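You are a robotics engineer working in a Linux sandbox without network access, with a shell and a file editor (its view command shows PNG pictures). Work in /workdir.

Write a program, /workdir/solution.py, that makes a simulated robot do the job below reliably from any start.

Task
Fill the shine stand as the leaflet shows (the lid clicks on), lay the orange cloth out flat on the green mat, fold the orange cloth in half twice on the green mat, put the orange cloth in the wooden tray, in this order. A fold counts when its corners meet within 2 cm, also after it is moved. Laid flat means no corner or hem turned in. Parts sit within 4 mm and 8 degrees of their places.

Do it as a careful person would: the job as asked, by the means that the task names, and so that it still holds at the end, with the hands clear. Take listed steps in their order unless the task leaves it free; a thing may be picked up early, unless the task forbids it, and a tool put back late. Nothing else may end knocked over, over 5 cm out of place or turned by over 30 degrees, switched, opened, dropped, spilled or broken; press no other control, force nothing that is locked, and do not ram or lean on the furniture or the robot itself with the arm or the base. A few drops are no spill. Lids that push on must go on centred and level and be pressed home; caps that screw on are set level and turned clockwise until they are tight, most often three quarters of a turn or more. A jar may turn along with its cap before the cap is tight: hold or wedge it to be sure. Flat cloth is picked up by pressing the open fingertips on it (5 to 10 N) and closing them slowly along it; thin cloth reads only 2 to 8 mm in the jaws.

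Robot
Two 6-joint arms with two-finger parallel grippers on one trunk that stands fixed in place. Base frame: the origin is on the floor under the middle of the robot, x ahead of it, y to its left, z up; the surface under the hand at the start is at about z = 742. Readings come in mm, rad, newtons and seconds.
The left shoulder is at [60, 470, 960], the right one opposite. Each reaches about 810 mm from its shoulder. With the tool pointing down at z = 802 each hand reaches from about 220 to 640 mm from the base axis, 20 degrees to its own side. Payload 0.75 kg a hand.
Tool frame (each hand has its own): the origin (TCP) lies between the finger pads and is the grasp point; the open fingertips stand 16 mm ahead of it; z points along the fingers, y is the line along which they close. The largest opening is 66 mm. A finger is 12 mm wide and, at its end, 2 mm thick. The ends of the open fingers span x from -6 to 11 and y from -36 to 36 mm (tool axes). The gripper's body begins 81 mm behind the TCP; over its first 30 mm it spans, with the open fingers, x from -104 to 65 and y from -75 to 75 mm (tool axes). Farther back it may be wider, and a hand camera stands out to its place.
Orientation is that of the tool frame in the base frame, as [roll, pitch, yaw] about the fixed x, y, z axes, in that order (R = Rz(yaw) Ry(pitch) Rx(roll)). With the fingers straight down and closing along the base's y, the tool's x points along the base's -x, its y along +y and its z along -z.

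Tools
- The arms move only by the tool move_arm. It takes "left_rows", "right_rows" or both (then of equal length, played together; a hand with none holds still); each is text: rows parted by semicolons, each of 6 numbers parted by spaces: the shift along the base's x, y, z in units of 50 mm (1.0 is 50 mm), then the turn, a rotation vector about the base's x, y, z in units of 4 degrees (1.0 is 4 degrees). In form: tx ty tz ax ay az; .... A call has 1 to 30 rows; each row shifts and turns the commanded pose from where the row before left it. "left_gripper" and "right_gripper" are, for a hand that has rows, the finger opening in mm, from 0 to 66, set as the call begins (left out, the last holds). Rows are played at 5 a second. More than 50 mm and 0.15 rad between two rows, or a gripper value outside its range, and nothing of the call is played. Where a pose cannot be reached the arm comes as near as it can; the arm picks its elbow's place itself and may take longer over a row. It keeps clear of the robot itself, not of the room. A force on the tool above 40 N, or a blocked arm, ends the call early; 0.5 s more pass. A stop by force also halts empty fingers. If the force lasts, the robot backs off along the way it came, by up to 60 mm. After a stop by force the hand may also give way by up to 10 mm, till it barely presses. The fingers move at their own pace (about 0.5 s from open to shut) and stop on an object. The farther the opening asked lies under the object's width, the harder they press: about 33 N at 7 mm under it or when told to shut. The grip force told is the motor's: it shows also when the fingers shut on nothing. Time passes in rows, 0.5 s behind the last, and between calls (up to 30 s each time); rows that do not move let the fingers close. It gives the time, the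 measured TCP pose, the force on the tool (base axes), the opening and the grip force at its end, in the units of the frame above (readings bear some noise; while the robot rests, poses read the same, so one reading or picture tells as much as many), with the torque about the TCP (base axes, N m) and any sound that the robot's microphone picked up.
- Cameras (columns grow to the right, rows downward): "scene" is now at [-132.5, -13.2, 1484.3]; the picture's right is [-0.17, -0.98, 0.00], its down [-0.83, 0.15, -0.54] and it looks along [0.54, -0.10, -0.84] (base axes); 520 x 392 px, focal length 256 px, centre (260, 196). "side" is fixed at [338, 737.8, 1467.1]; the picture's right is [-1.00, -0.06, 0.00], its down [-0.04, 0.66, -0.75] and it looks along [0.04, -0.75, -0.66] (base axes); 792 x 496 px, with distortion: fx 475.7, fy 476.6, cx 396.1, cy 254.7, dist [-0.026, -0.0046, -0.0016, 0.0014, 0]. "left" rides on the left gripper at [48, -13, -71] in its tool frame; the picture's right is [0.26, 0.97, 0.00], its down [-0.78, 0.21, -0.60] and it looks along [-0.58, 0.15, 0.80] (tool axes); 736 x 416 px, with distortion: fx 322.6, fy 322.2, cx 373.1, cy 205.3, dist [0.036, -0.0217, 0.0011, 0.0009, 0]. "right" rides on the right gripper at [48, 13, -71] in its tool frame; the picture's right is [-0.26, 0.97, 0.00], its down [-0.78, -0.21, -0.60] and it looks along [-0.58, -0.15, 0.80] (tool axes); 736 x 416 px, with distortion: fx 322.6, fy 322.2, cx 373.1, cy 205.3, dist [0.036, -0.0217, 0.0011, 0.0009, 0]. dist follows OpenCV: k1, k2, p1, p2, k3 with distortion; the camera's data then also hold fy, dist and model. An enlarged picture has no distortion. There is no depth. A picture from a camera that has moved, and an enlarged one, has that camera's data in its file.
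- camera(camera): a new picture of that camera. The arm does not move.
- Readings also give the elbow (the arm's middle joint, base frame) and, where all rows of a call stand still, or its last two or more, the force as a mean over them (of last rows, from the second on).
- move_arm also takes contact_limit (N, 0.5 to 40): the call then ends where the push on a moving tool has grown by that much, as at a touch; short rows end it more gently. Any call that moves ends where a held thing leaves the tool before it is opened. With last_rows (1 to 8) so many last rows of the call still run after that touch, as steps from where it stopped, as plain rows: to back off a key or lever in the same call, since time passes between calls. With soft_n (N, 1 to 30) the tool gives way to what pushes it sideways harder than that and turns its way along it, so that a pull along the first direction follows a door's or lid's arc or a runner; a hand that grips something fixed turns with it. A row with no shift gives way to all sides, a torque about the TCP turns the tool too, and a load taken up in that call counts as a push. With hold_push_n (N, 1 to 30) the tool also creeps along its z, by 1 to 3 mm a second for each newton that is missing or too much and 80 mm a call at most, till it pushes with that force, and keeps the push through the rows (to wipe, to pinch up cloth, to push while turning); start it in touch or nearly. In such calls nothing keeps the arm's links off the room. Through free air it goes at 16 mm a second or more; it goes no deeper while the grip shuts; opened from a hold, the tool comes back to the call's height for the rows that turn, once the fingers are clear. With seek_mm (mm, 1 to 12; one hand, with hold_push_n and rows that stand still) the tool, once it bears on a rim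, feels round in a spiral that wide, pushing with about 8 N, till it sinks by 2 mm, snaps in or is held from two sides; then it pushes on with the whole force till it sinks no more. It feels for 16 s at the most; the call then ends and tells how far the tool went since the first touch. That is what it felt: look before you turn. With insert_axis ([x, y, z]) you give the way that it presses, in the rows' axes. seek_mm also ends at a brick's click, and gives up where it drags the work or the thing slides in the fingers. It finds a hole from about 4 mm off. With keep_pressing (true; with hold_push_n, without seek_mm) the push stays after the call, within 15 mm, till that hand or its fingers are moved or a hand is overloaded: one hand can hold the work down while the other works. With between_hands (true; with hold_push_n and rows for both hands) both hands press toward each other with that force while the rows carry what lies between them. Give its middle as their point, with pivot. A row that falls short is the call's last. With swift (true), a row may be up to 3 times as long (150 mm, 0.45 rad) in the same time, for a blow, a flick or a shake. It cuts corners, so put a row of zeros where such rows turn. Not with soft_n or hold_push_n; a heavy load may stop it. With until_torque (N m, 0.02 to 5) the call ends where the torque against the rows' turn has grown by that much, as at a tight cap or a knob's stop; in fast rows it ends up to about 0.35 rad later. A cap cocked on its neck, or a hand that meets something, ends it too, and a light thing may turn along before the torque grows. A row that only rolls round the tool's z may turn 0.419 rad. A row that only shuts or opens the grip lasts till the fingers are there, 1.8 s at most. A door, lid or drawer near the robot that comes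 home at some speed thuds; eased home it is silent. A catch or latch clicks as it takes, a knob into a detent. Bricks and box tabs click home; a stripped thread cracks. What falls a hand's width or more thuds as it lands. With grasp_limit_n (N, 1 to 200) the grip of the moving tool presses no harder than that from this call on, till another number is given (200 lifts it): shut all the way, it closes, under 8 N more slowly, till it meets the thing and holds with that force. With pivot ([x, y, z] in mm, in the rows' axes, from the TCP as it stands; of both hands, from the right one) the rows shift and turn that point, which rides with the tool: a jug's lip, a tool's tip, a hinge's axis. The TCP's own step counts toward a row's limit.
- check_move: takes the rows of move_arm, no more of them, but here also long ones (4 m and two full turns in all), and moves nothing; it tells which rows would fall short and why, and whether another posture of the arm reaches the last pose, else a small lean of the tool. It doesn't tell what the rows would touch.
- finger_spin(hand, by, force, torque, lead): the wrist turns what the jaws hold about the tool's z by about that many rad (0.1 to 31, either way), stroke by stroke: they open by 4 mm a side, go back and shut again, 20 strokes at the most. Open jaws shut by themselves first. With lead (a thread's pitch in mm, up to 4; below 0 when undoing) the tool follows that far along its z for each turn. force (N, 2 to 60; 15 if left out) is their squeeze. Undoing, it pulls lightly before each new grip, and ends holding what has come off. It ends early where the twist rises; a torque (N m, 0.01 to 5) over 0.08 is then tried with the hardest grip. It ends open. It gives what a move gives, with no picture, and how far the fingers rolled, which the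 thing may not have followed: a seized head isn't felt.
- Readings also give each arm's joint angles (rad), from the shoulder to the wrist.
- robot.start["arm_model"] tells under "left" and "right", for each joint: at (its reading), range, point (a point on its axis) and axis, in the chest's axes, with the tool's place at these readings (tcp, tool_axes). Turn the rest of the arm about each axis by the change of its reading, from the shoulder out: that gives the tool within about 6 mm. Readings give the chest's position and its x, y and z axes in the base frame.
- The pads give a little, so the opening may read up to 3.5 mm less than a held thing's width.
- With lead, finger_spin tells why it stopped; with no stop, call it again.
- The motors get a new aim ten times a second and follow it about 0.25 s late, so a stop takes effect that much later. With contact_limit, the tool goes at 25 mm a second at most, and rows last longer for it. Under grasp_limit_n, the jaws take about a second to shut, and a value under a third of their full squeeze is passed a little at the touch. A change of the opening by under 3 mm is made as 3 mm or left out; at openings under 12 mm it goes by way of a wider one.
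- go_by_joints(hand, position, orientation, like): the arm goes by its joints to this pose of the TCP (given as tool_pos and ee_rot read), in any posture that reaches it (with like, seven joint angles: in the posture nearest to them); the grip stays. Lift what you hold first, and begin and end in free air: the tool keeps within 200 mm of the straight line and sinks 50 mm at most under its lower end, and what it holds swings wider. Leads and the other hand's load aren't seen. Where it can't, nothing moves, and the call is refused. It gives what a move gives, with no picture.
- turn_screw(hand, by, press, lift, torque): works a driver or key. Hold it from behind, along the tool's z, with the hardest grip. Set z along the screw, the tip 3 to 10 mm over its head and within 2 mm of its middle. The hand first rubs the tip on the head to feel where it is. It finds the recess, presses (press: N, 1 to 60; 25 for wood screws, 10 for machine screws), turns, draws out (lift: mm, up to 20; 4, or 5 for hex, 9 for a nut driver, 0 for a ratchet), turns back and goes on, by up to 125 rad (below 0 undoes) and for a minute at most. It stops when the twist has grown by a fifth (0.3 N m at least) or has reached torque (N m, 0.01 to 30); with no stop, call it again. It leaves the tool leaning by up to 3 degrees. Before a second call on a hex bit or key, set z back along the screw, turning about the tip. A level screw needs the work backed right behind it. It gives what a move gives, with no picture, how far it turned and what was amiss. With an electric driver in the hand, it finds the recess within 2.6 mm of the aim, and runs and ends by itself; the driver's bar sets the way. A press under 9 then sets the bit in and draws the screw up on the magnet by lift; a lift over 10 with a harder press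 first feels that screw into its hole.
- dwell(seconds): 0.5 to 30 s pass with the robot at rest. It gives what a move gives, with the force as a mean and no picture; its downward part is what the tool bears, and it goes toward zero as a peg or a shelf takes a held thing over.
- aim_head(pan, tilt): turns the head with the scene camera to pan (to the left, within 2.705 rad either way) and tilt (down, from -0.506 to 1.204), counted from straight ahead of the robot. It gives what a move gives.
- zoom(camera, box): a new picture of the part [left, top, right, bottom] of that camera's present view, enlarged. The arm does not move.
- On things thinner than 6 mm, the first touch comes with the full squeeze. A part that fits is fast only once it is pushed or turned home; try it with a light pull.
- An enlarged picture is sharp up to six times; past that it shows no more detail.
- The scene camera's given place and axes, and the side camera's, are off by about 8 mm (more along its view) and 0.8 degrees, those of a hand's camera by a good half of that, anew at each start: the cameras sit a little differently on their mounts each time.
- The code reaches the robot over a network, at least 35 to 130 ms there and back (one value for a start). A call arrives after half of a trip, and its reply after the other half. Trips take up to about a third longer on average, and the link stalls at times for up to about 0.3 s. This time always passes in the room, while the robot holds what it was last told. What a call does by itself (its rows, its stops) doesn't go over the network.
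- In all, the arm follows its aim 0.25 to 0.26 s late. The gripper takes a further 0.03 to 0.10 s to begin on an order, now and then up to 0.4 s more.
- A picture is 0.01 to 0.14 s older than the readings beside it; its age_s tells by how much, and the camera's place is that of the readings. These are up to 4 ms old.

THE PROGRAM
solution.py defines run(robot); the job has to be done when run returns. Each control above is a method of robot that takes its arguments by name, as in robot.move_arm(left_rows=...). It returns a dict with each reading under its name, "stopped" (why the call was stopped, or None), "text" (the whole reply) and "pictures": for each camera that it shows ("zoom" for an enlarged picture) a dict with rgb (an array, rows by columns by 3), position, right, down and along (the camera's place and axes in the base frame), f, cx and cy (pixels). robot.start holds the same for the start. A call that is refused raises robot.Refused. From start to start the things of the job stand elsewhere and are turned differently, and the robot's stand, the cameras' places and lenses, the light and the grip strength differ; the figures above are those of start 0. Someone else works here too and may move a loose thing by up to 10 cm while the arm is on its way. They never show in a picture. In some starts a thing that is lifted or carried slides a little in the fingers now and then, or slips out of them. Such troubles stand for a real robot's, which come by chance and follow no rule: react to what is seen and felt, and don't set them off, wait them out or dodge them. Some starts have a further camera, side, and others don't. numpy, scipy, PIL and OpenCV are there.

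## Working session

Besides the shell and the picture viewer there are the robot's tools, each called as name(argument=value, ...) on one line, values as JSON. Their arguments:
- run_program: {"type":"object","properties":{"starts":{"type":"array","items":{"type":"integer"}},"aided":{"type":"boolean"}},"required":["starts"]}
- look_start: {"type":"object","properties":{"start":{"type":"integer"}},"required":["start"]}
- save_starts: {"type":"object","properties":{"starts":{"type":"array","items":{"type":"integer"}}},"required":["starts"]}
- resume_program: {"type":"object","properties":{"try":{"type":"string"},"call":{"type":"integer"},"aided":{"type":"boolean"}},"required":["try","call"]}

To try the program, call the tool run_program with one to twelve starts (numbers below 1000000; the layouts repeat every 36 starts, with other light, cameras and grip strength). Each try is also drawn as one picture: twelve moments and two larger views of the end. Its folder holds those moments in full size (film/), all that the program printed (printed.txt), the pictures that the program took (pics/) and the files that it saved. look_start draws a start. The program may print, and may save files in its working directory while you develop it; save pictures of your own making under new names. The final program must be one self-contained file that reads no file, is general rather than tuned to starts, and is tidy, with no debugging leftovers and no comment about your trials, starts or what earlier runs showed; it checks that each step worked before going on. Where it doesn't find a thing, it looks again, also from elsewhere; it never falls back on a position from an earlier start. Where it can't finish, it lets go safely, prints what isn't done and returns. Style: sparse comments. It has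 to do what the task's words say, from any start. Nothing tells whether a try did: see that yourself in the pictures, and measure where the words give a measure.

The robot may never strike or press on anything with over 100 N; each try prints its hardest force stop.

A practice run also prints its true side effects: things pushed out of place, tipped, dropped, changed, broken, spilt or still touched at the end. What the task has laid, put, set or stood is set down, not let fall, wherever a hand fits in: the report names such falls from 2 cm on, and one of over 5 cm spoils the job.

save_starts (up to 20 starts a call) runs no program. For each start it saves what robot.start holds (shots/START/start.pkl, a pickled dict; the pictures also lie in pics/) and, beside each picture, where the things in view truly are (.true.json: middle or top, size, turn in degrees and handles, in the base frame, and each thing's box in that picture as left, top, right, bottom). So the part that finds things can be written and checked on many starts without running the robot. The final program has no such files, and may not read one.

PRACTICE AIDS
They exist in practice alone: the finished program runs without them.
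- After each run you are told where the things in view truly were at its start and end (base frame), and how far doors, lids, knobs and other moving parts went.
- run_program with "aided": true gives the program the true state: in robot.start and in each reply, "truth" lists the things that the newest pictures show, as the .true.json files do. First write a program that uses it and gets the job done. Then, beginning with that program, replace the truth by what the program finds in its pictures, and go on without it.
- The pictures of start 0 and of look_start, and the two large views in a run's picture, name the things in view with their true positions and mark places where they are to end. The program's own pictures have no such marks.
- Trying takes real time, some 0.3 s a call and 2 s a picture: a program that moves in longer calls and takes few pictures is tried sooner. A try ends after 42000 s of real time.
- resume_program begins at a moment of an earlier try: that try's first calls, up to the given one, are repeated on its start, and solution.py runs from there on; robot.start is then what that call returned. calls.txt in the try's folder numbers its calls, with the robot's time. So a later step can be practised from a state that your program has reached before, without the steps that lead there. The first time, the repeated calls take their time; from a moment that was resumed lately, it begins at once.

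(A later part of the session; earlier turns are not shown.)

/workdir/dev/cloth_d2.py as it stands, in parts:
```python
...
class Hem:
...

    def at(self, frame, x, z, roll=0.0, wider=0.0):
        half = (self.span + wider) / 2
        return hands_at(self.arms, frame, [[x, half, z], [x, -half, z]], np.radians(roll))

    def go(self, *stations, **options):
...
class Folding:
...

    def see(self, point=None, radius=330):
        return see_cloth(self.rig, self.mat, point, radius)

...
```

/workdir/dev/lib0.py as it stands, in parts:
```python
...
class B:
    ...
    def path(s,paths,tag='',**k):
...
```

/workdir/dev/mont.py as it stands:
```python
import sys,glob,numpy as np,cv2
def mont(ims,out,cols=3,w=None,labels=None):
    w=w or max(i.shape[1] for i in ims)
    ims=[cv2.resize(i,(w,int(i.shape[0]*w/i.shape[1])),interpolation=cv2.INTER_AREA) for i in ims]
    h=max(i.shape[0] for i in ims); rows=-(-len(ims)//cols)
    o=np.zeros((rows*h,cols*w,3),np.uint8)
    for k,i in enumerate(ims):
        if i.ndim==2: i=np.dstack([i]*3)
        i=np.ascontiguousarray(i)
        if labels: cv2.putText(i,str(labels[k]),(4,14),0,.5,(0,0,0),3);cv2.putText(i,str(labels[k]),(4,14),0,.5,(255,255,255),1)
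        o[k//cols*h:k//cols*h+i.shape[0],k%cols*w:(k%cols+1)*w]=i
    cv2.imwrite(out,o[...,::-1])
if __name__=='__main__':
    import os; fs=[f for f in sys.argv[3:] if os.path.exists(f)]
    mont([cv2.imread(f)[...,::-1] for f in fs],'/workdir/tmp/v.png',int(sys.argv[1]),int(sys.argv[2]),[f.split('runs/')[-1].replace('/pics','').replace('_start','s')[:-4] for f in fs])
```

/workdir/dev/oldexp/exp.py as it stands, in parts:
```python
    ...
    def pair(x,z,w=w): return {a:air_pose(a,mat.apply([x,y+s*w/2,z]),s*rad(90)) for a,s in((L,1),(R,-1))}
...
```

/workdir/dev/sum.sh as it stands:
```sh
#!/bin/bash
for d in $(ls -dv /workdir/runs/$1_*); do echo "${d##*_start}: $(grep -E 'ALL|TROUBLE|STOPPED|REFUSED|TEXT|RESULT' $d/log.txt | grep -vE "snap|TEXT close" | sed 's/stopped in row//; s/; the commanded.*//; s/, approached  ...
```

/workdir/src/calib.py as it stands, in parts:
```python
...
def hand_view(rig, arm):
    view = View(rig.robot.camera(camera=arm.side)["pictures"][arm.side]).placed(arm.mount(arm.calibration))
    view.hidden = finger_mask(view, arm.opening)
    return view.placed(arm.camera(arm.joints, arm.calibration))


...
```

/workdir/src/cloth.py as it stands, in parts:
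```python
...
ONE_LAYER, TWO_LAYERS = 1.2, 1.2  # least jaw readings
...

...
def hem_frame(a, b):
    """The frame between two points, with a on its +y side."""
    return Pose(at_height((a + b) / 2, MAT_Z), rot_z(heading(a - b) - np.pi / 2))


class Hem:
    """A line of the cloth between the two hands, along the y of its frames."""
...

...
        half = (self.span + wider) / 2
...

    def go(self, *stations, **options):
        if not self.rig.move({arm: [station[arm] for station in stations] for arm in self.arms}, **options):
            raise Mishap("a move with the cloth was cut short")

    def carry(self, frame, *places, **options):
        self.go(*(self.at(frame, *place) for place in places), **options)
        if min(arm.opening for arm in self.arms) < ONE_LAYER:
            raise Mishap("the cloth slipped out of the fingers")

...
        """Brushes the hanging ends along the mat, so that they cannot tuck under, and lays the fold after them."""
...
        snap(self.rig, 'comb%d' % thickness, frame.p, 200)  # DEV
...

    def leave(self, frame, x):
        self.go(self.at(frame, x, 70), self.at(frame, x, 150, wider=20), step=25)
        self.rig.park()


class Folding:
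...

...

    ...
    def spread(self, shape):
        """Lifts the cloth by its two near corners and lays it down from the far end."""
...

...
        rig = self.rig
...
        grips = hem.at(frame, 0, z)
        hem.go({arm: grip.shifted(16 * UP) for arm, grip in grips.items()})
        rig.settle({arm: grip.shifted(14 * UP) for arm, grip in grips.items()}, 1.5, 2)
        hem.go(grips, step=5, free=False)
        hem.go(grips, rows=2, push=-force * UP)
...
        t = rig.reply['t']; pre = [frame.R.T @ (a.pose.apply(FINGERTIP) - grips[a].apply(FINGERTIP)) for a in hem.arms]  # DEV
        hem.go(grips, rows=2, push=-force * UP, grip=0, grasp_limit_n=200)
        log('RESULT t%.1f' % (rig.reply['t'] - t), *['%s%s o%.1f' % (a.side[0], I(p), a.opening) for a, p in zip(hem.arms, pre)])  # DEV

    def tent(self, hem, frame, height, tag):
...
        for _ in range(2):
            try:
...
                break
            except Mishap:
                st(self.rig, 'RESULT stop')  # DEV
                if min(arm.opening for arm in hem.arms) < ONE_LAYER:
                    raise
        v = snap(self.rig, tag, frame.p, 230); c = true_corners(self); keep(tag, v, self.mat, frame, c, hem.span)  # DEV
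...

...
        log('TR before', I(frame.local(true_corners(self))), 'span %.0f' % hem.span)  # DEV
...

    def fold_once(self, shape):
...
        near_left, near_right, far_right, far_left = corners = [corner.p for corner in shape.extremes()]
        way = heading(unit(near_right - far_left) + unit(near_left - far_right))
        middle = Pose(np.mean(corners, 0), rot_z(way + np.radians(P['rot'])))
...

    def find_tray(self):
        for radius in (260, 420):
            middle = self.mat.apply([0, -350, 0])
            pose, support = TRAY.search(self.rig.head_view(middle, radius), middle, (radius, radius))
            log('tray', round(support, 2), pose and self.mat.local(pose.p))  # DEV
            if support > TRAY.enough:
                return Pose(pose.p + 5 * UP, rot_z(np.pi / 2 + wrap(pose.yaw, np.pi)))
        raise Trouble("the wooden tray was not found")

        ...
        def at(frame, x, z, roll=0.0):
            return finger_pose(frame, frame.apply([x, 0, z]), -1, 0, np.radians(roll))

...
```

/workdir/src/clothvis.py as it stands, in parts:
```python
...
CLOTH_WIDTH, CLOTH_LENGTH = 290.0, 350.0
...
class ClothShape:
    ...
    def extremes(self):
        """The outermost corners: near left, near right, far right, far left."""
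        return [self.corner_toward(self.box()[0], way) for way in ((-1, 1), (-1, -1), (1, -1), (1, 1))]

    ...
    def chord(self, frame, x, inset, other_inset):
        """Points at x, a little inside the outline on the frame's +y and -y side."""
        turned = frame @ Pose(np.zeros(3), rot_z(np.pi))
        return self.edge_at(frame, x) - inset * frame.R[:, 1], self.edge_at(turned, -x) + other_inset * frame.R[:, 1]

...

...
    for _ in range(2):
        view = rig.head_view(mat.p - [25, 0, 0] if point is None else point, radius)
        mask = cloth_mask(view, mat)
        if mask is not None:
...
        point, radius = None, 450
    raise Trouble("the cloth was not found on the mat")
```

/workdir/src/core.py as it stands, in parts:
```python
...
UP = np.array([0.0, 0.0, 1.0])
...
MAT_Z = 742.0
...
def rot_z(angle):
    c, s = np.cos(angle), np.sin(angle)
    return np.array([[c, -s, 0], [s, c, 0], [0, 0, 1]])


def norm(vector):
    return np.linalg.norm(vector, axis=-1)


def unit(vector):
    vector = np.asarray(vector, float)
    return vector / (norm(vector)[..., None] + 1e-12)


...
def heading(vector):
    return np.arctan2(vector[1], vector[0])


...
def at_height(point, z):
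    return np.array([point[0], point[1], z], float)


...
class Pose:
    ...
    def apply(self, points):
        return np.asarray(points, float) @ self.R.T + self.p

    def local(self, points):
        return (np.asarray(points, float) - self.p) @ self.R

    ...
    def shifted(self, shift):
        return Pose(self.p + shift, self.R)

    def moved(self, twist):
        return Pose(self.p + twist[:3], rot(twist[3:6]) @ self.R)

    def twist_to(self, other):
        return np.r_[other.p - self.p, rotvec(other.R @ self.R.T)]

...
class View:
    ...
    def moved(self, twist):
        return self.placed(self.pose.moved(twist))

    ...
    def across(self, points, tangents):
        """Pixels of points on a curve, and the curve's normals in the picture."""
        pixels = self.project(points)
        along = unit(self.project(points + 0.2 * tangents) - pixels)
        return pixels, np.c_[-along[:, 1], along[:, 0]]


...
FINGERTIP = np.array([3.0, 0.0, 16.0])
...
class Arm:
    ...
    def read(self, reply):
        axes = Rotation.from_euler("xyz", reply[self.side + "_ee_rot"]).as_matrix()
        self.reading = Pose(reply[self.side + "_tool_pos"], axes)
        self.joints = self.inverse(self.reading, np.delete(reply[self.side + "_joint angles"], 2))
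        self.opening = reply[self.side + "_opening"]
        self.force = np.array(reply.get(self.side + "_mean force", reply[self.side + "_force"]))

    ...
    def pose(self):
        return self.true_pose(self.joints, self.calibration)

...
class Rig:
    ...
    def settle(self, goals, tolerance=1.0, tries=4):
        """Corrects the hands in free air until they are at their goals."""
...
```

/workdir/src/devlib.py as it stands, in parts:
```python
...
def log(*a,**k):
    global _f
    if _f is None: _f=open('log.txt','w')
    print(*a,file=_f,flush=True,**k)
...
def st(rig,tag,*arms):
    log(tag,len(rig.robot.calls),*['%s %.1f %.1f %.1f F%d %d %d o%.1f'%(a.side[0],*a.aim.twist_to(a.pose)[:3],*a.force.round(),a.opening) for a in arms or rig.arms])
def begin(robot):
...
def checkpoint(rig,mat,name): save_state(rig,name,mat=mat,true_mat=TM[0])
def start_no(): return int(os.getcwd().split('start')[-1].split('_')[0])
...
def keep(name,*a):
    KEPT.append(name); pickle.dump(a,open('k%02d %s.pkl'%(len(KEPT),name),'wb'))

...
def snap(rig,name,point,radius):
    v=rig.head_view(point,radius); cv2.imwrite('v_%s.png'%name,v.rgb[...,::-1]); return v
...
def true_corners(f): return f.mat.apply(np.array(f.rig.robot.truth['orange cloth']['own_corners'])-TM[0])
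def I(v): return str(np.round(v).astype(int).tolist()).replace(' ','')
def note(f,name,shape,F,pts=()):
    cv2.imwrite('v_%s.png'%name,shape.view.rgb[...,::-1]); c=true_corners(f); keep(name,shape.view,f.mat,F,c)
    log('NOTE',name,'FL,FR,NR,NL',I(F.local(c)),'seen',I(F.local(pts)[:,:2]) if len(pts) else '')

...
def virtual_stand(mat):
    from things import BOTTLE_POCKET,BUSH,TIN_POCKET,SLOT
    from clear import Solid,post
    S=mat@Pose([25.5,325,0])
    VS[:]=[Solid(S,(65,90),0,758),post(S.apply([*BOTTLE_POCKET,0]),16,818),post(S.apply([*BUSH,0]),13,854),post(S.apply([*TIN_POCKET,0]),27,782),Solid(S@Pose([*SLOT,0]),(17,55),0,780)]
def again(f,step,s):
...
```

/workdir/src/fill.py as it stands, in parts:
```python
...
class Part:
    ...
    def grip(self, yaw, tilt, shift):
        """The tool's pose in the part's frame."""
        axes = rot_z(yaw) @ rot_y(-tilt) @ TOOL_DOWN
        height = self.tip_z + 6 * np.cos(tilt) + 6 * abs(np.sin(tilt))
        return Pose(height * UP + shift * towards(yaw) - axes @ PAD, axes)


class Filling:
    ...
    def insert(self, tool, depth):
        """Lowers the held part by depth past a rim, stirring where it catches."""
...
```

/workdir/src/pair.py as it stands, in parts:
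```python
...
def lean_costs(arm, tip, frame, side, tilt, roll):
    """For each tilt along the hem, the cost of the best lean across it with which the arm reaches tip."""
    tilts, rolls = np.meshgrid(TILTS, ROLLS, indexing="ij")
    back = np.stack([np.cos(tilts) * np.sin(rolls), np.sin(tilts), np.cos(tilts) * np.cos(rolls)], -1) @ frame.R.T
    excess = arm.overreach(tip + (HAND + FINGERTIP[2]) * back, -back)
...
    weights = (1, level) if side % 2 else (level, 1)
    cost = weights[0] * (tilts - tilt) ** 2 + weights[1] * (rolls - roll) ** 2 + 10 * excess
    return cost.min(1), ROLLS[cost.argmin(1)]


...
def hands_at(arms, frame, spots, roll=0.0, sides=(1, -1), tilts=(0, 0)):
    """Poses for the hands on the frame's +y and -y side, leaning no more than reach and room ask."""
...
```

View /workdir/tmp/v.png

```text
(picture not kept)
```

```bash
cd /workdir && python3 - <<'EOF'
import re
s=open('src/pair.py').read()
s=s.replace("level = 400 if tip[2] < MAT_Z + 30 else 1","level = 400 if tip[2] < MAT_Z + 8 else 1")
open('src/pair.py','w').write(s)
s=open('src/clothvis.py').read()
s=s.replace("def see_cloth(rig, mat, point=None, radius=330):","def see_cloth(rig, mat, point=None, radius=330, height=2):").replace("return ClothShape(view, mask)","return ClothShape(view, mask, MAT_Z + height)")
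open('src/clothvis.py','w').write(s)
s=open('src/cloth.py').read()
s=re.sub(r"P = dict\(.*","P = dict(rot=0, shift=0, hem=7, tilt=22, spine=15, force=9, mid=0, o1=40, o2=40, taut=0, o3=30, roll3=-8, force3=4, sweep3=0)  # DEV",s)
s=s.replace('''    def see(self, point=None, radius=330):
        return see_cloth(self.rig, self.mat, point, radius)''','''    def see(self, point=None, radius=330, height=2):
        return see_cloth(self.rig, self.mat, point, radius, height)''')
a=s.index('    def lay('); b=s.index('    def leave')
s=s[:a]+'''    def lay(self, start, frame, hang, thickness):
        """Brushes the hanging ends along the mat, so that they cannot tuck under, and lays the fold after them."""
        twist = start.twist_to(frame @ Pose([-60, 0, 0]))
        self.go(*(self.at(start.moved(part * twist), 0, hang + 50) for part in np.linspace(0, 1, 9)), step=25, rest=6)
        self.carry(frame, (-60, hang + 24), (33, hang - 25), (hang - 32, 40 + (hang - 40) / 14), step=20, rest=2)
        snap(self.rig, 'comb%d' % thickness, frame.p, 200)  # DEV
        self.carry(frame, (hang - 14, 24, 10), (hang - 4, thickness + 7, 10), step=12)
        self.go(self.at(frame, hang - 4, thickness + 7, 10, opening=26), grip=26)
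        self.go(self.at(frame, hang + 34, thickness + 8, opening=26), step=10)
        self.leave(frame, hang + 30)

'''+s[b:]
s=s.replace('''    def at(self, frame, x, z, roll=0.0, wider=0.0):
        half = (self.span + wider) / 2
        return hands_at(self.arms, frame, [[x, half, z], [x, -half, z]], np.radians(roll), self.sides, self.tilts)
''','''    def at(self, frame, x, z, roll=0.0, wider=0.0, opening=0.0):
        """The hands' poses with their lower fingertips at x and z."""
        half = (self.span + wider) / 2
        poses = hands_at(self.arms, frame, [[x, half, z], [x, -half, z]], np.radians(roll), self.sides, self.tilts)
        return {arm: pose.shifted(abs(pose.R[2, 1]) * opening / 2 * UP) for arm, pose in poses.items()}
''')
a=s.index('    def nip('); b=s.index('    def find_tray')
s=s[:a]+'''    def nip(self, hem, frame, opening, force, z):
        rig = self.rig
        hem.go(hem.at(frame, 0, 150, wider=30), hem.at(frame, 0, 60), grip=opening)
        grips = hem.at(frame, 0, z)
        hem.go({arm: grip.shifted(16 * UP) for arm, grip in grips.items()})
        rig.settle({arm: grip.shifted(14 * UP) for arm, grip in grips.items()}, 1.5, 2)
        hem.go(grips, step=5, free=False)
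        hem.go(grips, rows=2, push=-force * UP)
        if hem.span < 200: cv2.imwrite('v_down.png', hand_view(rig, self.left).rgb[..., ::-1])  # DEV
        t = rig.reply['t']; pre = [frame.R.T @ (a.pose.apply(FINGERTIP) - grips[a].apply(FINGERTIP)) for a in hem.arms]  # DEV
        hem.go(grips, rows=2, push=-force * UP, grip=0, grasp_limit_n=200)
        log('RESULT t%.1f' % (rig.reply['t'] - t), *['%s%s o%.1f' % (a.side[0], I(p), a.opening) for a, p in zip(hem.arms, pre)])  # DEV

    def tent(self, hem, frame, height, tag):
        hem.span += P['taut']
        for _ in range(2):
            try:
                hem.carry(frame, (0, 35, 0, -3 - P['taut']), (0, height), step=15, rest=1)
                break
            except Mishap:
                st(self.rig, 'RESULT stop')  # DEV
                if min(arm.opening for arm in hem.arms) < ONE_LAYER:
                    raise
        v = snap(self.rig, tag, frame.p, 230); c = true_corners(self); keep(tag, v, self.mat, frame, c, hem.span)  # DEV
        log('TR', tag, I(frame.local(c)), 'o', [round(a.opening, 1) for a in hem.arms], 'span err %.1f' % (norm(self.left.pose.apply(FINGERTIP) - self.right.pose.apply(FINGERTIP)) - hem.span))  # DEV
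        cv2.imwrite('v_h%s.png' % tag, hand_view(self.rig, self.left if hem.span < 200 else self.right).rgb[..., ::-1])  # DEV

    def fold(self, a, b, tilts, length, place, thickness, opening):
        frame, hem = hem_frame(a, b), Hem(self.rig, (self.right, self.left), norm(a - b), (1, 1), tilts)
        log('TR before', I(frame.local(true_corners(self))), 'span %.0f' % hem.span)  # DEV
        self.nip(hem, frame, opening, P['force'], 2)
        self.tent(hem, frame, length / 4, 'tent%d' % (thickness // 3))
        self.place = place = self.mat @ Pose(at_height(place, 0), rot_z(-np.pi / 2))
        hem.lay(frame, place, (length - opening) / 2, thickness)
        return self.see(place.apply([length / 4, 0, 0]), length * 0.62, thickness + 3)

    def fold_once(self, shape):
        """Lifts the cloth by the middles of its sides and lays it down with the hems to the left."""
        near_left, near_right, far_right, far_left = corners = [corner.p for corner in shape.extremes()]
        way = heading(unit(near_right - far_left) + unit(near_left - far_right))
        middle = Pose(np.mean(corners, 0), rot_z(way + np.radians(P['rot'])))
        place = max(-66, 410 - self.mat.p[0]), min(145, -20 - self.mat.p[1])
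        return self.fold(*shape.chord(middle, -P['shift'], 13, 13), (0, 0), CLOTH_LENGTH, place, 4, P['o1'])

    def fold_again(self, shape):
        """The same across. The hem is taken by the corners of the fingertips, where the lower layer shows."""
        near_left, _, _, far_left = (corner.p for corner in shape.extremes())
        middle = Pose((near_left + far_left) / 2, rot_z(heading(near_left - far_left)))
        place = max(-120, 400 - self.mat.p[0]), min(160, 10 - self.mat.p[1])
        return self.fold(*shape.chord(middle, P['mid'], P['spine'], P['hem']), (4, -P['tilt']), CLOTH_WIDTH, place, 7, P['o2'])

'''+s[b:]
open('src/cloth.py','w').write(s)
EOF
cat > solution.py <<'EOF'
import sys; sys.path.insert(0,'/workdir/src')
from cloth import *
A,B,C,D=dict(),dict(o1=30,o2=32),dict(taut=4),dict(o1=30,o2=32,taut=4)
V={2:A,3:B,1:C,15:D,4:C,7:D,5:B,12:A}
def run(robot):
    P.update(V[start_no()]); log('RESULT',*V[start_no()].values())
    try:
        rig,mat=begin(robot); virtual_stand(mat); f=Folding(rig,mat); s=f.see()
        s=again(f,f.spread,s); note(f,'flat',s,mat); checkpoint(rig,mat,'flat')
        s=f.fold_once(s); note(f,'fold1',s,f.place); log('RESULT m1',spread(f.place.local(true_corners(f)),1)); checkpoint(rig,mat,'fold1')
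        s=f.fold_again(s); note(f,'fold2',s,f.place); log('RESULT m2',spread(true_corners(f),2),I(f.place.local(true_corners(f)))); checkpoint(rig,mat,'fold2')
    except Trouble as e: log('TROUBLE',e)
EOF
cat > dev/show.sh <<'EOF'
#!/bin/bash
# show.sh RUN COLS W name...
R=$1; C=$2; W=$3; shift 3; F=""
for n in "$@"; do for d in $(ls -dv /workdir/runs/${R}_*); do [ -f $d/v_$n.png ] && F="$F $d/v_$n.png"; done; done
python3 /workdir/dev/mont.py $C $W $F
EOF
chmod +x dev/show.sh; python3 -c "import solution"
```

```text
(no output)
```

run_program(starts=[1,2,3,4,5,7,12,15], aided=true)

```text
start 1: the program ran to its end; ended at 92 s after 53 calls; force stops 0; side effects: sh cloth is still touched; picture: runs/044_start1/film.png
truly, at the start (base frame, mm): small wax tin middle [241.0, 160.0, 754.0], turned 138.0 degrees; white lotion bottle middle [260.0, 334.0, 775.0], turned 57.0 degrees; red shine brush middle [347.0, 161.0, 756.0], turned 128.0 degrees; dauber middle [355.0, 330.0, 797.0], turned -90.0 degrees; blue tin lid middle [252.0, 263.0, 745.0], turned 96.0 degrees; orange cloth middle [457.0, -59.0, 753.0], its own corners [[545.0, 43.0, 744.0], [607.0, -102.0, 743.0], [417.0, -199.0, 743.0], [280.0, 29.0, 743.0]], 52% lying open; green mat top [445.0, -100.0, 742.0], turned -90.0 degrees; wooden tray top [415.0, -450.0, 745.0], turned -90.0 degrees; cork filler middle [410.0, 450.0, 762.0], turned 0.0 degrees; steel shank middle [305.0, 450.0, 762.0], turned 0.0 degrees; dark heel lift middle [410.0, 541.0, 763.0], turned -90.0 degrees; steel toe plate middle [516.0, 538.0, 761.0], turned -90.0 degrees; pale heel lift middle [305.0, 541.0, 763.0], turned -90.0 degrees; pale heel lift middle [410.0, 636.0, 763.0], turned -90.0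 degrees; ribbed top piece middle [515.0, 636.0, 763.0], turned -90.0 degrees; dark heel lift middle [305.0, 636.0, 763.0], turned -90.0 degrees
truly, at the end (base frame, mm): small wax tin middle [241.0, 160.0, 754.0], turned 138.0 degrees; white lotion bottle middle [260.0, 334.0, 775.0], turned 57.0 degrees; red shine brush middle [347.0, 161.0, 756.0], turned 128.0 degrees; dauber middle [355.0, 330.0, 797.0], turned -90.0 degrees; blue tin lid middle [252.0, 263.0, 745.0], turned 96.0 degrees; orange cloth middle [405.0, -102.0, 751.0], its own corners [[256.0, -27.0, 749.0], [530.0, -18.0, 747.0], [539.0, -16.0, 746.0], [267.0, -28.0, 746.0]], 47% lying open; green mat top [445.0, -100.0, 742.0], turned -90.0 degrees; wooden tray top [415.0, -450.0, 745.0], turned -90.0 degrees; wooden tray middle [415.0, -450.0, 753.0], turned -90.0 degrees; leaflet middle [779.0, 100.0, 873.0], turned -90.0 degrees

start 2: the program ran to its end; ended at 93 s after 54 calls; force stops 0; side effects: none; picture: runs/044_start2/film.png
truly, at the start (base frame, mm): small wax tin middle [346.0, 220.0, 754.0], turned -91.0 degrees; white lotion bottle middle [277.0, 337.0, 775.0], turned 16.0 degrees; red shine brush middle [412.0, 205.0, 755.0], turned -93.0 degrees; dauber middle [405.0, 330.0, 797.0], turned -90.0 degrees; blue tin lid middle [487.0, 374.0, 745.0], turned 3.0 degrees; orange cloth middle [465.0, -57.0, 753.0], its own corners [[538.0, 55.0, 744.0], [622.0, -76.0, 743.0], [438.0, -206.0, 743.0], [276.0, 5.0, 743.0]], 52% lying open; green mat top [495.0, -100.0, 742.0], turned -90.0 degrees; wooden tray top [465.0, -450.0, 745.0], turned -90.0 degrees; steel shank middle [355.0, 450.0, 762.0], turned 0.0 degrees; cork filler middle [460.0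, 450.0, 762.0], turned 0.0 degrees
truly, at the end (base frame, mm): small wax tin middle [346.0, 220.0, 754.0], turned -91.0 degrees; white lotion bottle middle [277.0, 337.0, 775.0], turned 16.0 degrees; red shine brush middle [412.0, 205.0, 755.0], turned -93.0 degrees; dauber middle [405.0, 330.0, 797.0], turned -90.0 degrees; blue tin lid middle [487.0, 374.0, 745.0], turned 3.0 degrees; orange cloth middle [415.0, -96.0, 744.0], its own corners [[250.0, -25.0, 745.0], [542.0, -1.0, 747.0], [553.0, 3.0, 747.0], [261.0, -32.0, 743.0]], 52% lying open; green mat top [495.0, -100.0, 742.0], turned -90.0 degrees; wooden tray top [465.0, -450.0, 745.0], turned -90.0 degrees; wooden tray middle [465.0, -450.0, 753.0], turned -90.0 degrees; leaflet middle [831.0, 47.0, 873.0], turned -89.0 degrees

start 3: the program ran to its end; ended at 56 s after 34 calls; force stops 0; side effects: sh cloth is still touched; picture: runs/044_start3/film.png
truly, at the start (base frame, mm): small wax tin middle [305.0, 183.0, 754.0], turned 148.0 degrees; white lotion bottle middle [502.0, 366.0, 775.0], turned 154.0 degrees; red shine brush middle [406.0, 233.0, 755.0], turned -81.0 degrees; dauber middle [405.0, 330.0, 797.0], turned -90.0 degrees; blue tin lid middle [332.0, 305.0, 745.0], turned -2.0 degrees; orange cloth middle [461.0, -102.0, 753.0], its own corners [[550.0, -2.0, 744.0], [613.0, -147.0, 743.0], [410.0, -242.0, 743.0], [287.0, -8.0, 743.0]], 52% lying open; green mat top [495.0, -100.0, 742.0], turned -90.0 degrees; wooden tray top [465.0, -450.0, 745.0], turned -90.0 degrees; steel shank middle [355.0, 450.0, 762.0], turned 0.0 degrees; cork filler middle [460.0, 450.0, 762.0], turned 0.0 degrees; pale heel lift middle [355.0, 541.0, 763.0], turned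 -90.0 degrees; dark heel lift middle [460.0, 541.0, 763.0], turned -90.0 degrees
truly, at the end (base frame, mm): small wax tin middle [305.0, 183.0, 754.0], turned 148.0 degrees; white lotion bottle middle [502.0, 366.0, 775.0], turned 154.0 degrees; red shine brush middle [406.0, 233.0, 755.0], turned -81.0 degrees; dauber middle [405.0, 330.0, 797.0], turned -90.0 degrees; blue tin lid middle [332.0, 305.0, 745.0], turned -2.0 degrees; orange cloth middle [456.0, -91.0, 745.0], its own corners [[619.0, 66.0, 744.0], [614.0, -229.0, 743.0], [306.0, -243.0, 743.0], [302.0, 58.0, 743.0]], 89% lying open; green mat top [495.0, -100.0, 742.0], turned -90.0 degrees; wooden tray top [465.0, -450.0, 745.0], turned -90.0 degrees; wooden tray middle [465.0, -450.0, 753.0], turned -90.0 degrees; leaflet middle [829.0, 100.0, 873.0], turned -90.0 degrees; cork filler middle [460.0, 450.0, 762.0], turned 0.0 degrees; steel shank middle [355.0, 450.0, 762.0], turned 0.0 degrees

start 4: the program ran to its end; ended at 96 s after 53 calls; force stops 0; side effects: sh cloth is still touched; picture: runs/044_start4/film.png
truly, at the start (base frame, mm): small wax tin middle [480.0, 358.0, 754.0], turned 55.0 degrees; white lotion bottle middle [297.0, 305.0, 775.0], turned -129.0 degrees; red shine brush middle [370.0, 193.0, 755.0], turned 87.0 degrees; dauber middle [405.0, 330.0, 797.0], turned -90.0 degrees; blue tin lid middle [298.0, 380.0, 745.0], turned 7.0 degrees; orange cloth middle [519.0, -73.0, 753.0], its own corners [[587.0, 42.0, 745.0], [676.0, -89.0, 743.0], [500.0, -219.0, 743.0], [331.0, -14.0, 743.0]], 52% lying open; green mat top [495.0, -100.0, 742.0], turned -90.0 degrees; wooden tray top [465.0, -450.0, 745.0], turned -90.0 degrees; cork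 filler middle [460.0, 450.0, 762.0], turned 0.0 degrees; steel shank middle [355.0, 450.0, 762.0], turned 0.0 degrees; dark heel lift middle [460.0, 541.0, 763.0], turned -90.0 degrees; pale heel lift middle [355.0, 541.0, 763.0], turned -90.0 degrees; steel toe plate middle [566.0, 538.0, 761.0], turned -90.0 degrees
truly, at the end (base frame, mm): small wax tin middle [480.0, 358.0, 754.0], turned 55.0 degrees; white lotion bottle middle [297.0, 305.0, 775.0], turned -129.0 degrees; red shine brush middle [370.0, 193.0, 755.0], turned 87.0 degrees; dauber middle [405.0, 330.0, 797.0], turned -90.0 degrees; blue tin lid middle [298.0, 380.0, 745.0], turned 7.0 degrees; orange cloth middle [430.0, -117.0, 760.0], its own corners [[284.0, -56.0, 750.0], [555.0, -51.0, 747.0], [577.0, -49.0, 750.0], [285.0, -51.0, 751.0]], 42% lying open; green mat top [495.0, -100.0, 742.0], turned -90.0 degrees; wooden tray top [465.0, -450.0, 745.0], turned -90.0 degrees; wooden tray middle [465.0, -450.0, 753.0], turned -90.0 degrees; leaflet middle [829.0, 100.0, 873.0], turned -90.0 degrees

start 5: the program ran to its end; ended at 71 s after 42 calls; force stops 0; side effects: sh cloth is still touched; picture: runs/044_start5/film.png
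truly, at the start (base frame, mm): small wax tin middle [346.0, 110.0, 754.0], turned 154.0 degrees; white lotion bottle middle [350.0, 237.0, 775.0], turned -147.0 degrees; red shine brush middle [446.0, 107.0, 756.0], turned 115.0 degrees; dauber middle [455.0, 280.0, 797.0], turned -90.0 degrees; blue tin lid middle [590.0, 302.0, 745.0], turned -35.0 degrees; orange cloth middle [527.0, -128.0, 753.0], its own corners [[588.0, -11.0, 744.0], [685.0, -136.0, 743.0], [512.0, -275.0, 743.0], [336.0, -83.0, 743.0]], 51% lying open; green mat top [545.0, -150.0, 742.0], turned -90.0 degrees; wooden tray top [515.0, -500.0, 745.0], turned -90.0 degrees; steel shank middle [405.0, 400.0, 762.0], turned 0.0 degrees; cork filler middle [510.0, 400.0, 762.0], turned 0.0 degrees; pale heel lift middle [405.0, 491.0, 763.0], turned -90.0 degrees
truly, at the end (base frame, mm): small wax tin middle [346.0, 110.0, 754.0], turned 154.0 degrees; white lotion bottle middle [350.0, 237.0, 775.0], turned -147.0 degrees; red shine brush middle [446.0, 107.0, 756.0], turned 115.0 degrees; dauber middle [455.0, 280.0, 797.0], turned -90.0 degrees; blue tin lid middle [590.0, 302.0, 745.0], turned -35.0 degrees; orange cloth middle [466.0, -99.0, 744.0], its own corners [[303.0, -23.0, 747.0], [596.0, -8.0, 749.0], [610.0, -7.0, 748.0], [311.0, -29.0, 744.0]], 53% lying open; green mat top [545.0, -150.0, 742.0], turned -90.0 degrees; wooden tray top [515.0, -500.0, 745.0], turned -90.0 degrees; wooden tray middle [515.0, -500.0, 753.0], turned -90.0 degrees; leaflet middle [880.0, 59.0, 873.0], turned -90.0 degrees

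start 7: the program ran to its end; ended at 90 s after 53 calls; force stops 0; side effects: none; picture: runs/044_start7/film.png
truly, at the start (base frame, mm): small wax tin middle [250.0, 124.0, 754.0], turned -81.0 degrees; white lotion bottle middle [274.0, 306.0, 775.0], turned 52.0 degrees; red shine brush middle [348.0, 125.0, 755.0], turned 99.0 degrees; dauber middle [355.0, 280.0, 797.0], turned -90.0 degrees; blue tin lid middle [246.0, 223.0, 745.0], turned 100.0 degrees; orange cloth middle [448.0, -109.0, 753.0], its own corners [[516.0, 4.0, 744.0], [603.0, -128.0, 743.0], [424.0, -259.0, 743.0], [261.0, -54.0, 743.0]], 51% lying open; green mat top [445.0, -150.0, 742.0], turned -90.0 degrees; wooden tray top [415.0, -500.0, 745.0], turned -90.0 degrees; cork filler middle [410.0, 400.0, 762.0], turned 0.0 degrees; steel shank middle [305.0, 400.0, 762.0], turned 0.0 degrees; dark heel lift middle [410.0, 491.0, 763.0], turned -90.0 degrees; pale heel lift middle [305.0, 491.0, 763.0], turned -90.0 degrees; steel toe plate middle [516.0, 488.0, 761.0], turned -90.0 degrees; pale heel lift middle [410.0, 586.0, 763.0], turned -90.0 degrees; dark heel lift middle [305.0, 586.0, 763.0], turned -90.0 degrees
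truly, at the end (base frame, mm): small wax tin middle [250.0, 124.0, 754.0], turned -81.0 degrees; white lotion bottle middle [274.0, 306.0, 775.0], turned 52.0 degrees; red shine brush middle [348.0, 125.0, 755.0], turned 99.0 degrees; dauber middle [355.0, 280.0, 797.0], turned -90.0 degrees; blue tin lid middle [246.0, 223.0, 745.0], turned 100.0 degrees; orange cloth middle [403.0, -105.0, 744.0], its own corners [[234.0, -35.0, 746.0], [521.0, -1.0, 744.0], [544.0, -16.0, 747.0], [252.0, -39.0, 743.0]], 52% lying open; green mat top [445.0, -150.0, 742.0], turned -90.0 degrees; wooden tray top [415.0, -500.0, 745.0], turned -90.0 degrees; wooden tray middle [415.0, -500.0, 753.0], turned -90.0 degrees; leaflet middle [779.0, 50.0, 873.0], turned -90.0 degrees; cork filler middle [410.0, 400.0, 762.0], turned 0.0 degrees; steel shank middle [305.0, 400.0, 762.0], turned 0.0 degrees

start 12: the program ran to its end; ended at 73 s after 43 calls; force stops 0; side effects: sh cloth is still touched; picture: runs/044_start12/film.png
truly, at the start (base frame, mm): small wax tin middle [349.0, 92.0, 754.0], turned -71.0 degrees; white lotion bottle middle [372.0, 274.0, 775.0], turned 178.0 degrees; red shine brush middle [445.0, 120.0, 755.0], turned -109.0 degrees; dauber middle [455.0, 230.0, 797.0], turned -90.0 degrees; blue tin lid middle [451.0, 293.0, 745.0], turned 69.0 degrees; orange cloth middle [505.0, -187.0, 753.0], its own corners [[593.0, -87.0, 744.0], [657.0, -232.0, 743.0], [455.0, -328.0, 743.0], [330.0, -96.0, 743.0]], 52% lying open; green mat top [545.0, -200.0, 742.0], turned -90.0 degrees; wooden tray top [515.0, -550.0, 745.0], turned -90.0 degrees; wooden tray middle [515.0, -550.0, 753.0], turned -90.0 degrees; steel shank middle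 [405.0, 350.0, 762.0], turned 0.0 degrees
truly, at the end (base frame, mm): small wax tin middle [349.0, 92.0, 754.0], turned -71.0 degrees; white lotion bottle middle [372.0, 274.0, 775.0], turned 178.0 degrees; red shine brush middle [445.0, 120.0, 755.0], turned -109.0 degrees; dauber middle [455.0, 230.0, 797.0], turned -90.0 degrees; blue tin lid middle [451.0, 293.0, 745.0], turned 69.0 degrees; orange cloth middle [475.0, -150.0, 744.0], its own corners [[310.0, -77.0, 750.0], [603.0, -61.0, 748.0], [619.0, -56.0, 750.0], [320.0, -79.0, 746.0]], 53% lying open; green mat top [545.0, -200.0, 742.0], turned -90.0 degrees; wooden tray top [515.0, -550.0, 745.0], turned -90.0 degrees; wooden tray middle [515.0, -550.0, 753.0], turned -90.0 degrees; leaflet middle [879.0, 0.0, 873.0], turned -90.0 degrees

start 15: the program ran to its end; ended at 53 s after 33 calls; force stops 0; side effects: sh cloth is still touched; picture: runs/044_start15/film.png
truly, at the start (base frame, mm): small wax tin middle [305.0, 127.0, 754.0], turned -74.0 degrees; white lotion bottle middle [270.0, 372.0, 775.0], turned -58.0 degrees; red shine brush middle [381.0, 187.0, 755.0], turned 92.0 degrees; dauber middle [405.0, 280.0, 797.0], turned -90.0 degrees; blue tin lid middle [257.0, 281.0, 745.0], turned 35.0 degrees; orange cloth middle [462.0, -176.0, 753.0], its own corners [[552.0, -78.0, 743.0], [613.0, -224.0, 743.0], [409.0, -318.0, 743.0], [289.0, -78.0, 743.0]], 53% lying open; green mat top [495.0, -150.0, 742.0], turned -90.0 degrees; wooden tray top [465.0, -500.0, 745.0], turned -90.0 degrees; steel shank middle [355.0, 400.0, 762.0], turned 0.0 degrees; cork filler middle [460.0, 400.0, 762.0], turned 0.0 degrees; pale heel lift middle [355.0, 491.0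, 763.0], turned -90.0 degrees; dark heel lift middle [460.0, 491.0, 763.0], turned -90.0 degrees; steel toe plate middle [566.0, 488.0, 761.0], turned -90.0 degrees
truly, at the end (base frame, mm): small wax tin middle [305.0, 127.0, 754.0], turned -74.0 degrees; white lotion bottle middle [270.0, 372.0, 775.0], turned -58.0 degrees; red shine brush middle [381.0, 187.0, 755.0], turned 92.0 degrees; dauber middle [405.0, 280.0, 797.0], turned -90.0 degrees; blue tin lid middle [257.0, 281.0, 745.0], turned 35.0 degrees; orange cloth middle [461.0, -127.0, 746.0], its own corners [[604.0, 47.0, 744.0], [633.0, -246.0, 743.0], [334.0, -296.0, 743.0], [291.0, 3.0, 743.0]], 89% lying open; green mat top [495.0, -150.0, 742.0], turned -90.0 degrees; wooden tray top [465.0, -500.0, 745.0], turned -90.0 degrees; wooden tray middle [465.0, -500.0, 753.0], turned -90.0 degrees; leaflet middle [828.0, 28.0, 873.0], turned -89.0 degrees; cork filler middle [460.0, 400.0, 762.0], turned 0.0 degrees; steel shank middle [355.0, 400.0, 762.0], turned 0.0 degrees
```

```bash
cd /workdir && dev/sum.sh 044 70; grep "TEXT close" runs/044_*/log.txt | cut -c10- | head -12; dev/show.sh 044 4 440 fold1 fold2
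```

```text
1: 4|t5.8 r[0,0,0] o2.9 l[1,1,0] o4.3|m1 xy 16 3d 17 [[12, 8, -2], [3, 16, -1]]|t5.8 r[0,-1,0] o6.8 l[-1,0,0] o1.4|STOPPED 51  4 (left hand): the held thing left the tool|stop 53 l 0.0 0.0 0.0 F-1 2 0 o0.0 r 0.1 0.2 0.3 F-2 -3 -1 o2.2|TROUBLE a move with the cloth was cut short| 
2: RESULT|t5.8 r[1,1,0] o2.5 l[-1,0,-1] o4.2|m1 xy 16 3d 16 [[8, 9, -3], [0, 16, 1]]|t5.8 r[-1,-1,1] o0.8 l[0,-2,-2] o0.0|STOPPED 52  4 (right hand): the held thing left the tool|stop 54 l 0.0 0.0 0.0 F0 0 0 o0.0 r 0.1 0.1 0.1 F-2 -1 -1 o0.4|TROUBLE a move with the cloth was cut short| 
3: 30 32|t5.8 r[-1,0,-2] o9.0 l[1,-1,-1] o5.1|STOPPED 32  3 (right hand): the held thing left the tool|stop 34 l 0.0 0.0 0.0 F0 -2 1 o2.1 r -0.1 -0.1 0.0 F1 1 -1 o0.0|TROUBLE a move with the cloth was cut short| 
4: 4|t5.8 r[-1,-1,-1] o3.1 l[0,-1,-1] o2.7|m1 xy 16 3d 16 [[11, 5, -3], [-4, 14, 2]]|t6.0 r[0,0,-1] o2.9 l[1,-2,-3] o0.0|stop 53 l 2.2 -1.4 2.1 F2 -2 -3 o0.0 r 4.4 0.5 1.5 F1 1 -4 o2.0|TROUBLE the cloth slipped out of the fingers| 
5: 30 32|t5.8 r[0,1,-1] o7.7 l[-1,0,-1] o3.7|TEXT 40 left hand out of reach (row 4: the arm can't take that pose fr|TROUBLE a move with the cloth was cut short| 
7: 30 32 4|t5.8 r[0,0,0] o8.7 l[0,0,0] o3.0|m1 xy 28 3d 29 [[5, 18, -2], [18, 22, 4]]|t1.3 r[-1,0,0] o0.0 l[1,-1,0] o0.0|stop 53 l 1.3 1.5 -0.5 F0 0 -3 o0.0 r -1.0 -1.5 -1.6 F-1 0 -3 o0.0|TROUBLE the cloth slipped out of the fingers| 
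12: RESULT|t5.9 r[0,-1,0] o2.6 l[-1,2,0] o3.4|TEXT 41 left hand out of reach (row 3: joint 2 at its end (1 is at the|TROUBLE a move with the cloth was cut short| 
15: 30 32 4|t5.8 r[-1,2,-1] o8.0 l[2,1,-1] o2.5|STOPPED 31  3 (right hand): the held thing left the tool|stop 33 l 0.0 0.0 0.0 F5 -6 -1 o2.3 r 0.1 -0.0 0.1 F-2 0 0 o1.1|TROUBLE a move with the cloth was cut short| 
start1/log.txt:TEXT close 19 gap 999 body 3 stand 120
start1/log.txt:TEXT close 20 gap 999 body 3 stand 139
start7/log.txt:TEXT close 21 gap 999 body -1 stand 121
start7/log.txt:TEXT close 22 gap 999 body -1 stand 140
```

View /workdir/tmp/v.png

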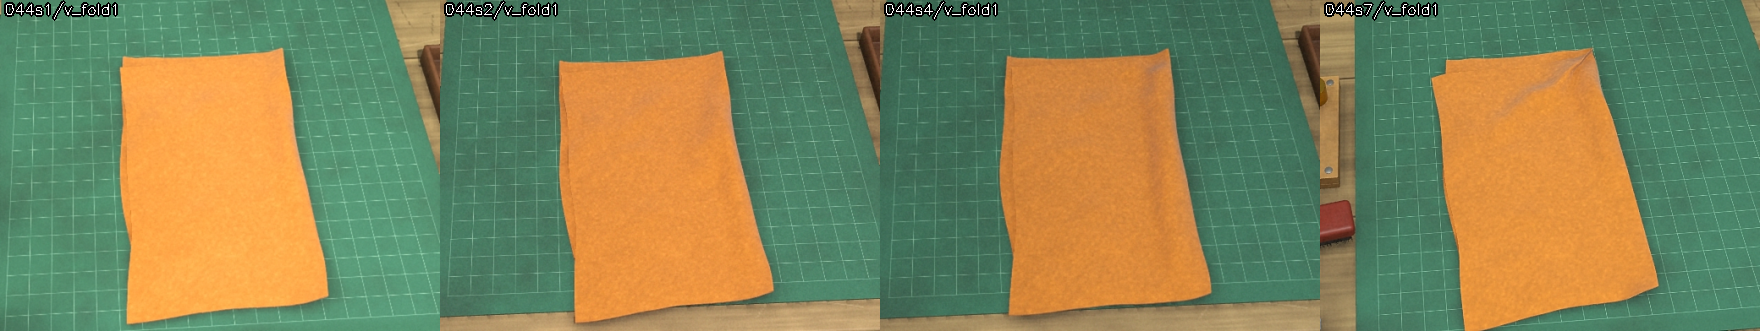

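```bash
cd /workdir; grep -h "out of reach" runs/044_*/log.txt | cut -c60-; grep -h "TR tent" runs/044_*/log.txt; dev/show.sh 044 4 480 down htent1
```

```text
m can: row 3 (row 3: joint 2 at its end (1 is at the shoulder); short by 3.0 mm and 0.035 rad)
m can: row 4 (row 4: the arm can't take that pose from this posture; short by 6.0 mm and 0.017 rad)
TR tent1 [[-119,-158,1],[-113,133,1],[115,145,1],[112,-153,1]] o [2.9, 2.2] span err -1.4
TR tent1 [[-113,-152,2],[-106,138,1],[124,145,1],[111,-153,1]] o [2.4, 2.7] span err -2.9
TR tent1 [[-119,-159,2],[-114,132,1],[119,144,1],[114,-154,1]] o [2.4, 2.9] span err 0.4
TR tent1 [[-112,-155,2],[-112,136,1],[114,147,1],[104,-152,1]] o [2.7, 2.7] span err -7.3
TR tent1 [[-114,-161,3],[-119,131,1],[122,143,1],[112,-155,1]] o [2.0, 2.0] span err -2.8
TR tent1 [[-114,-163,3],[-115,130,1],[100,155,1],[115,-143,1]] o [1.7, 2.7] span err -2.8
```

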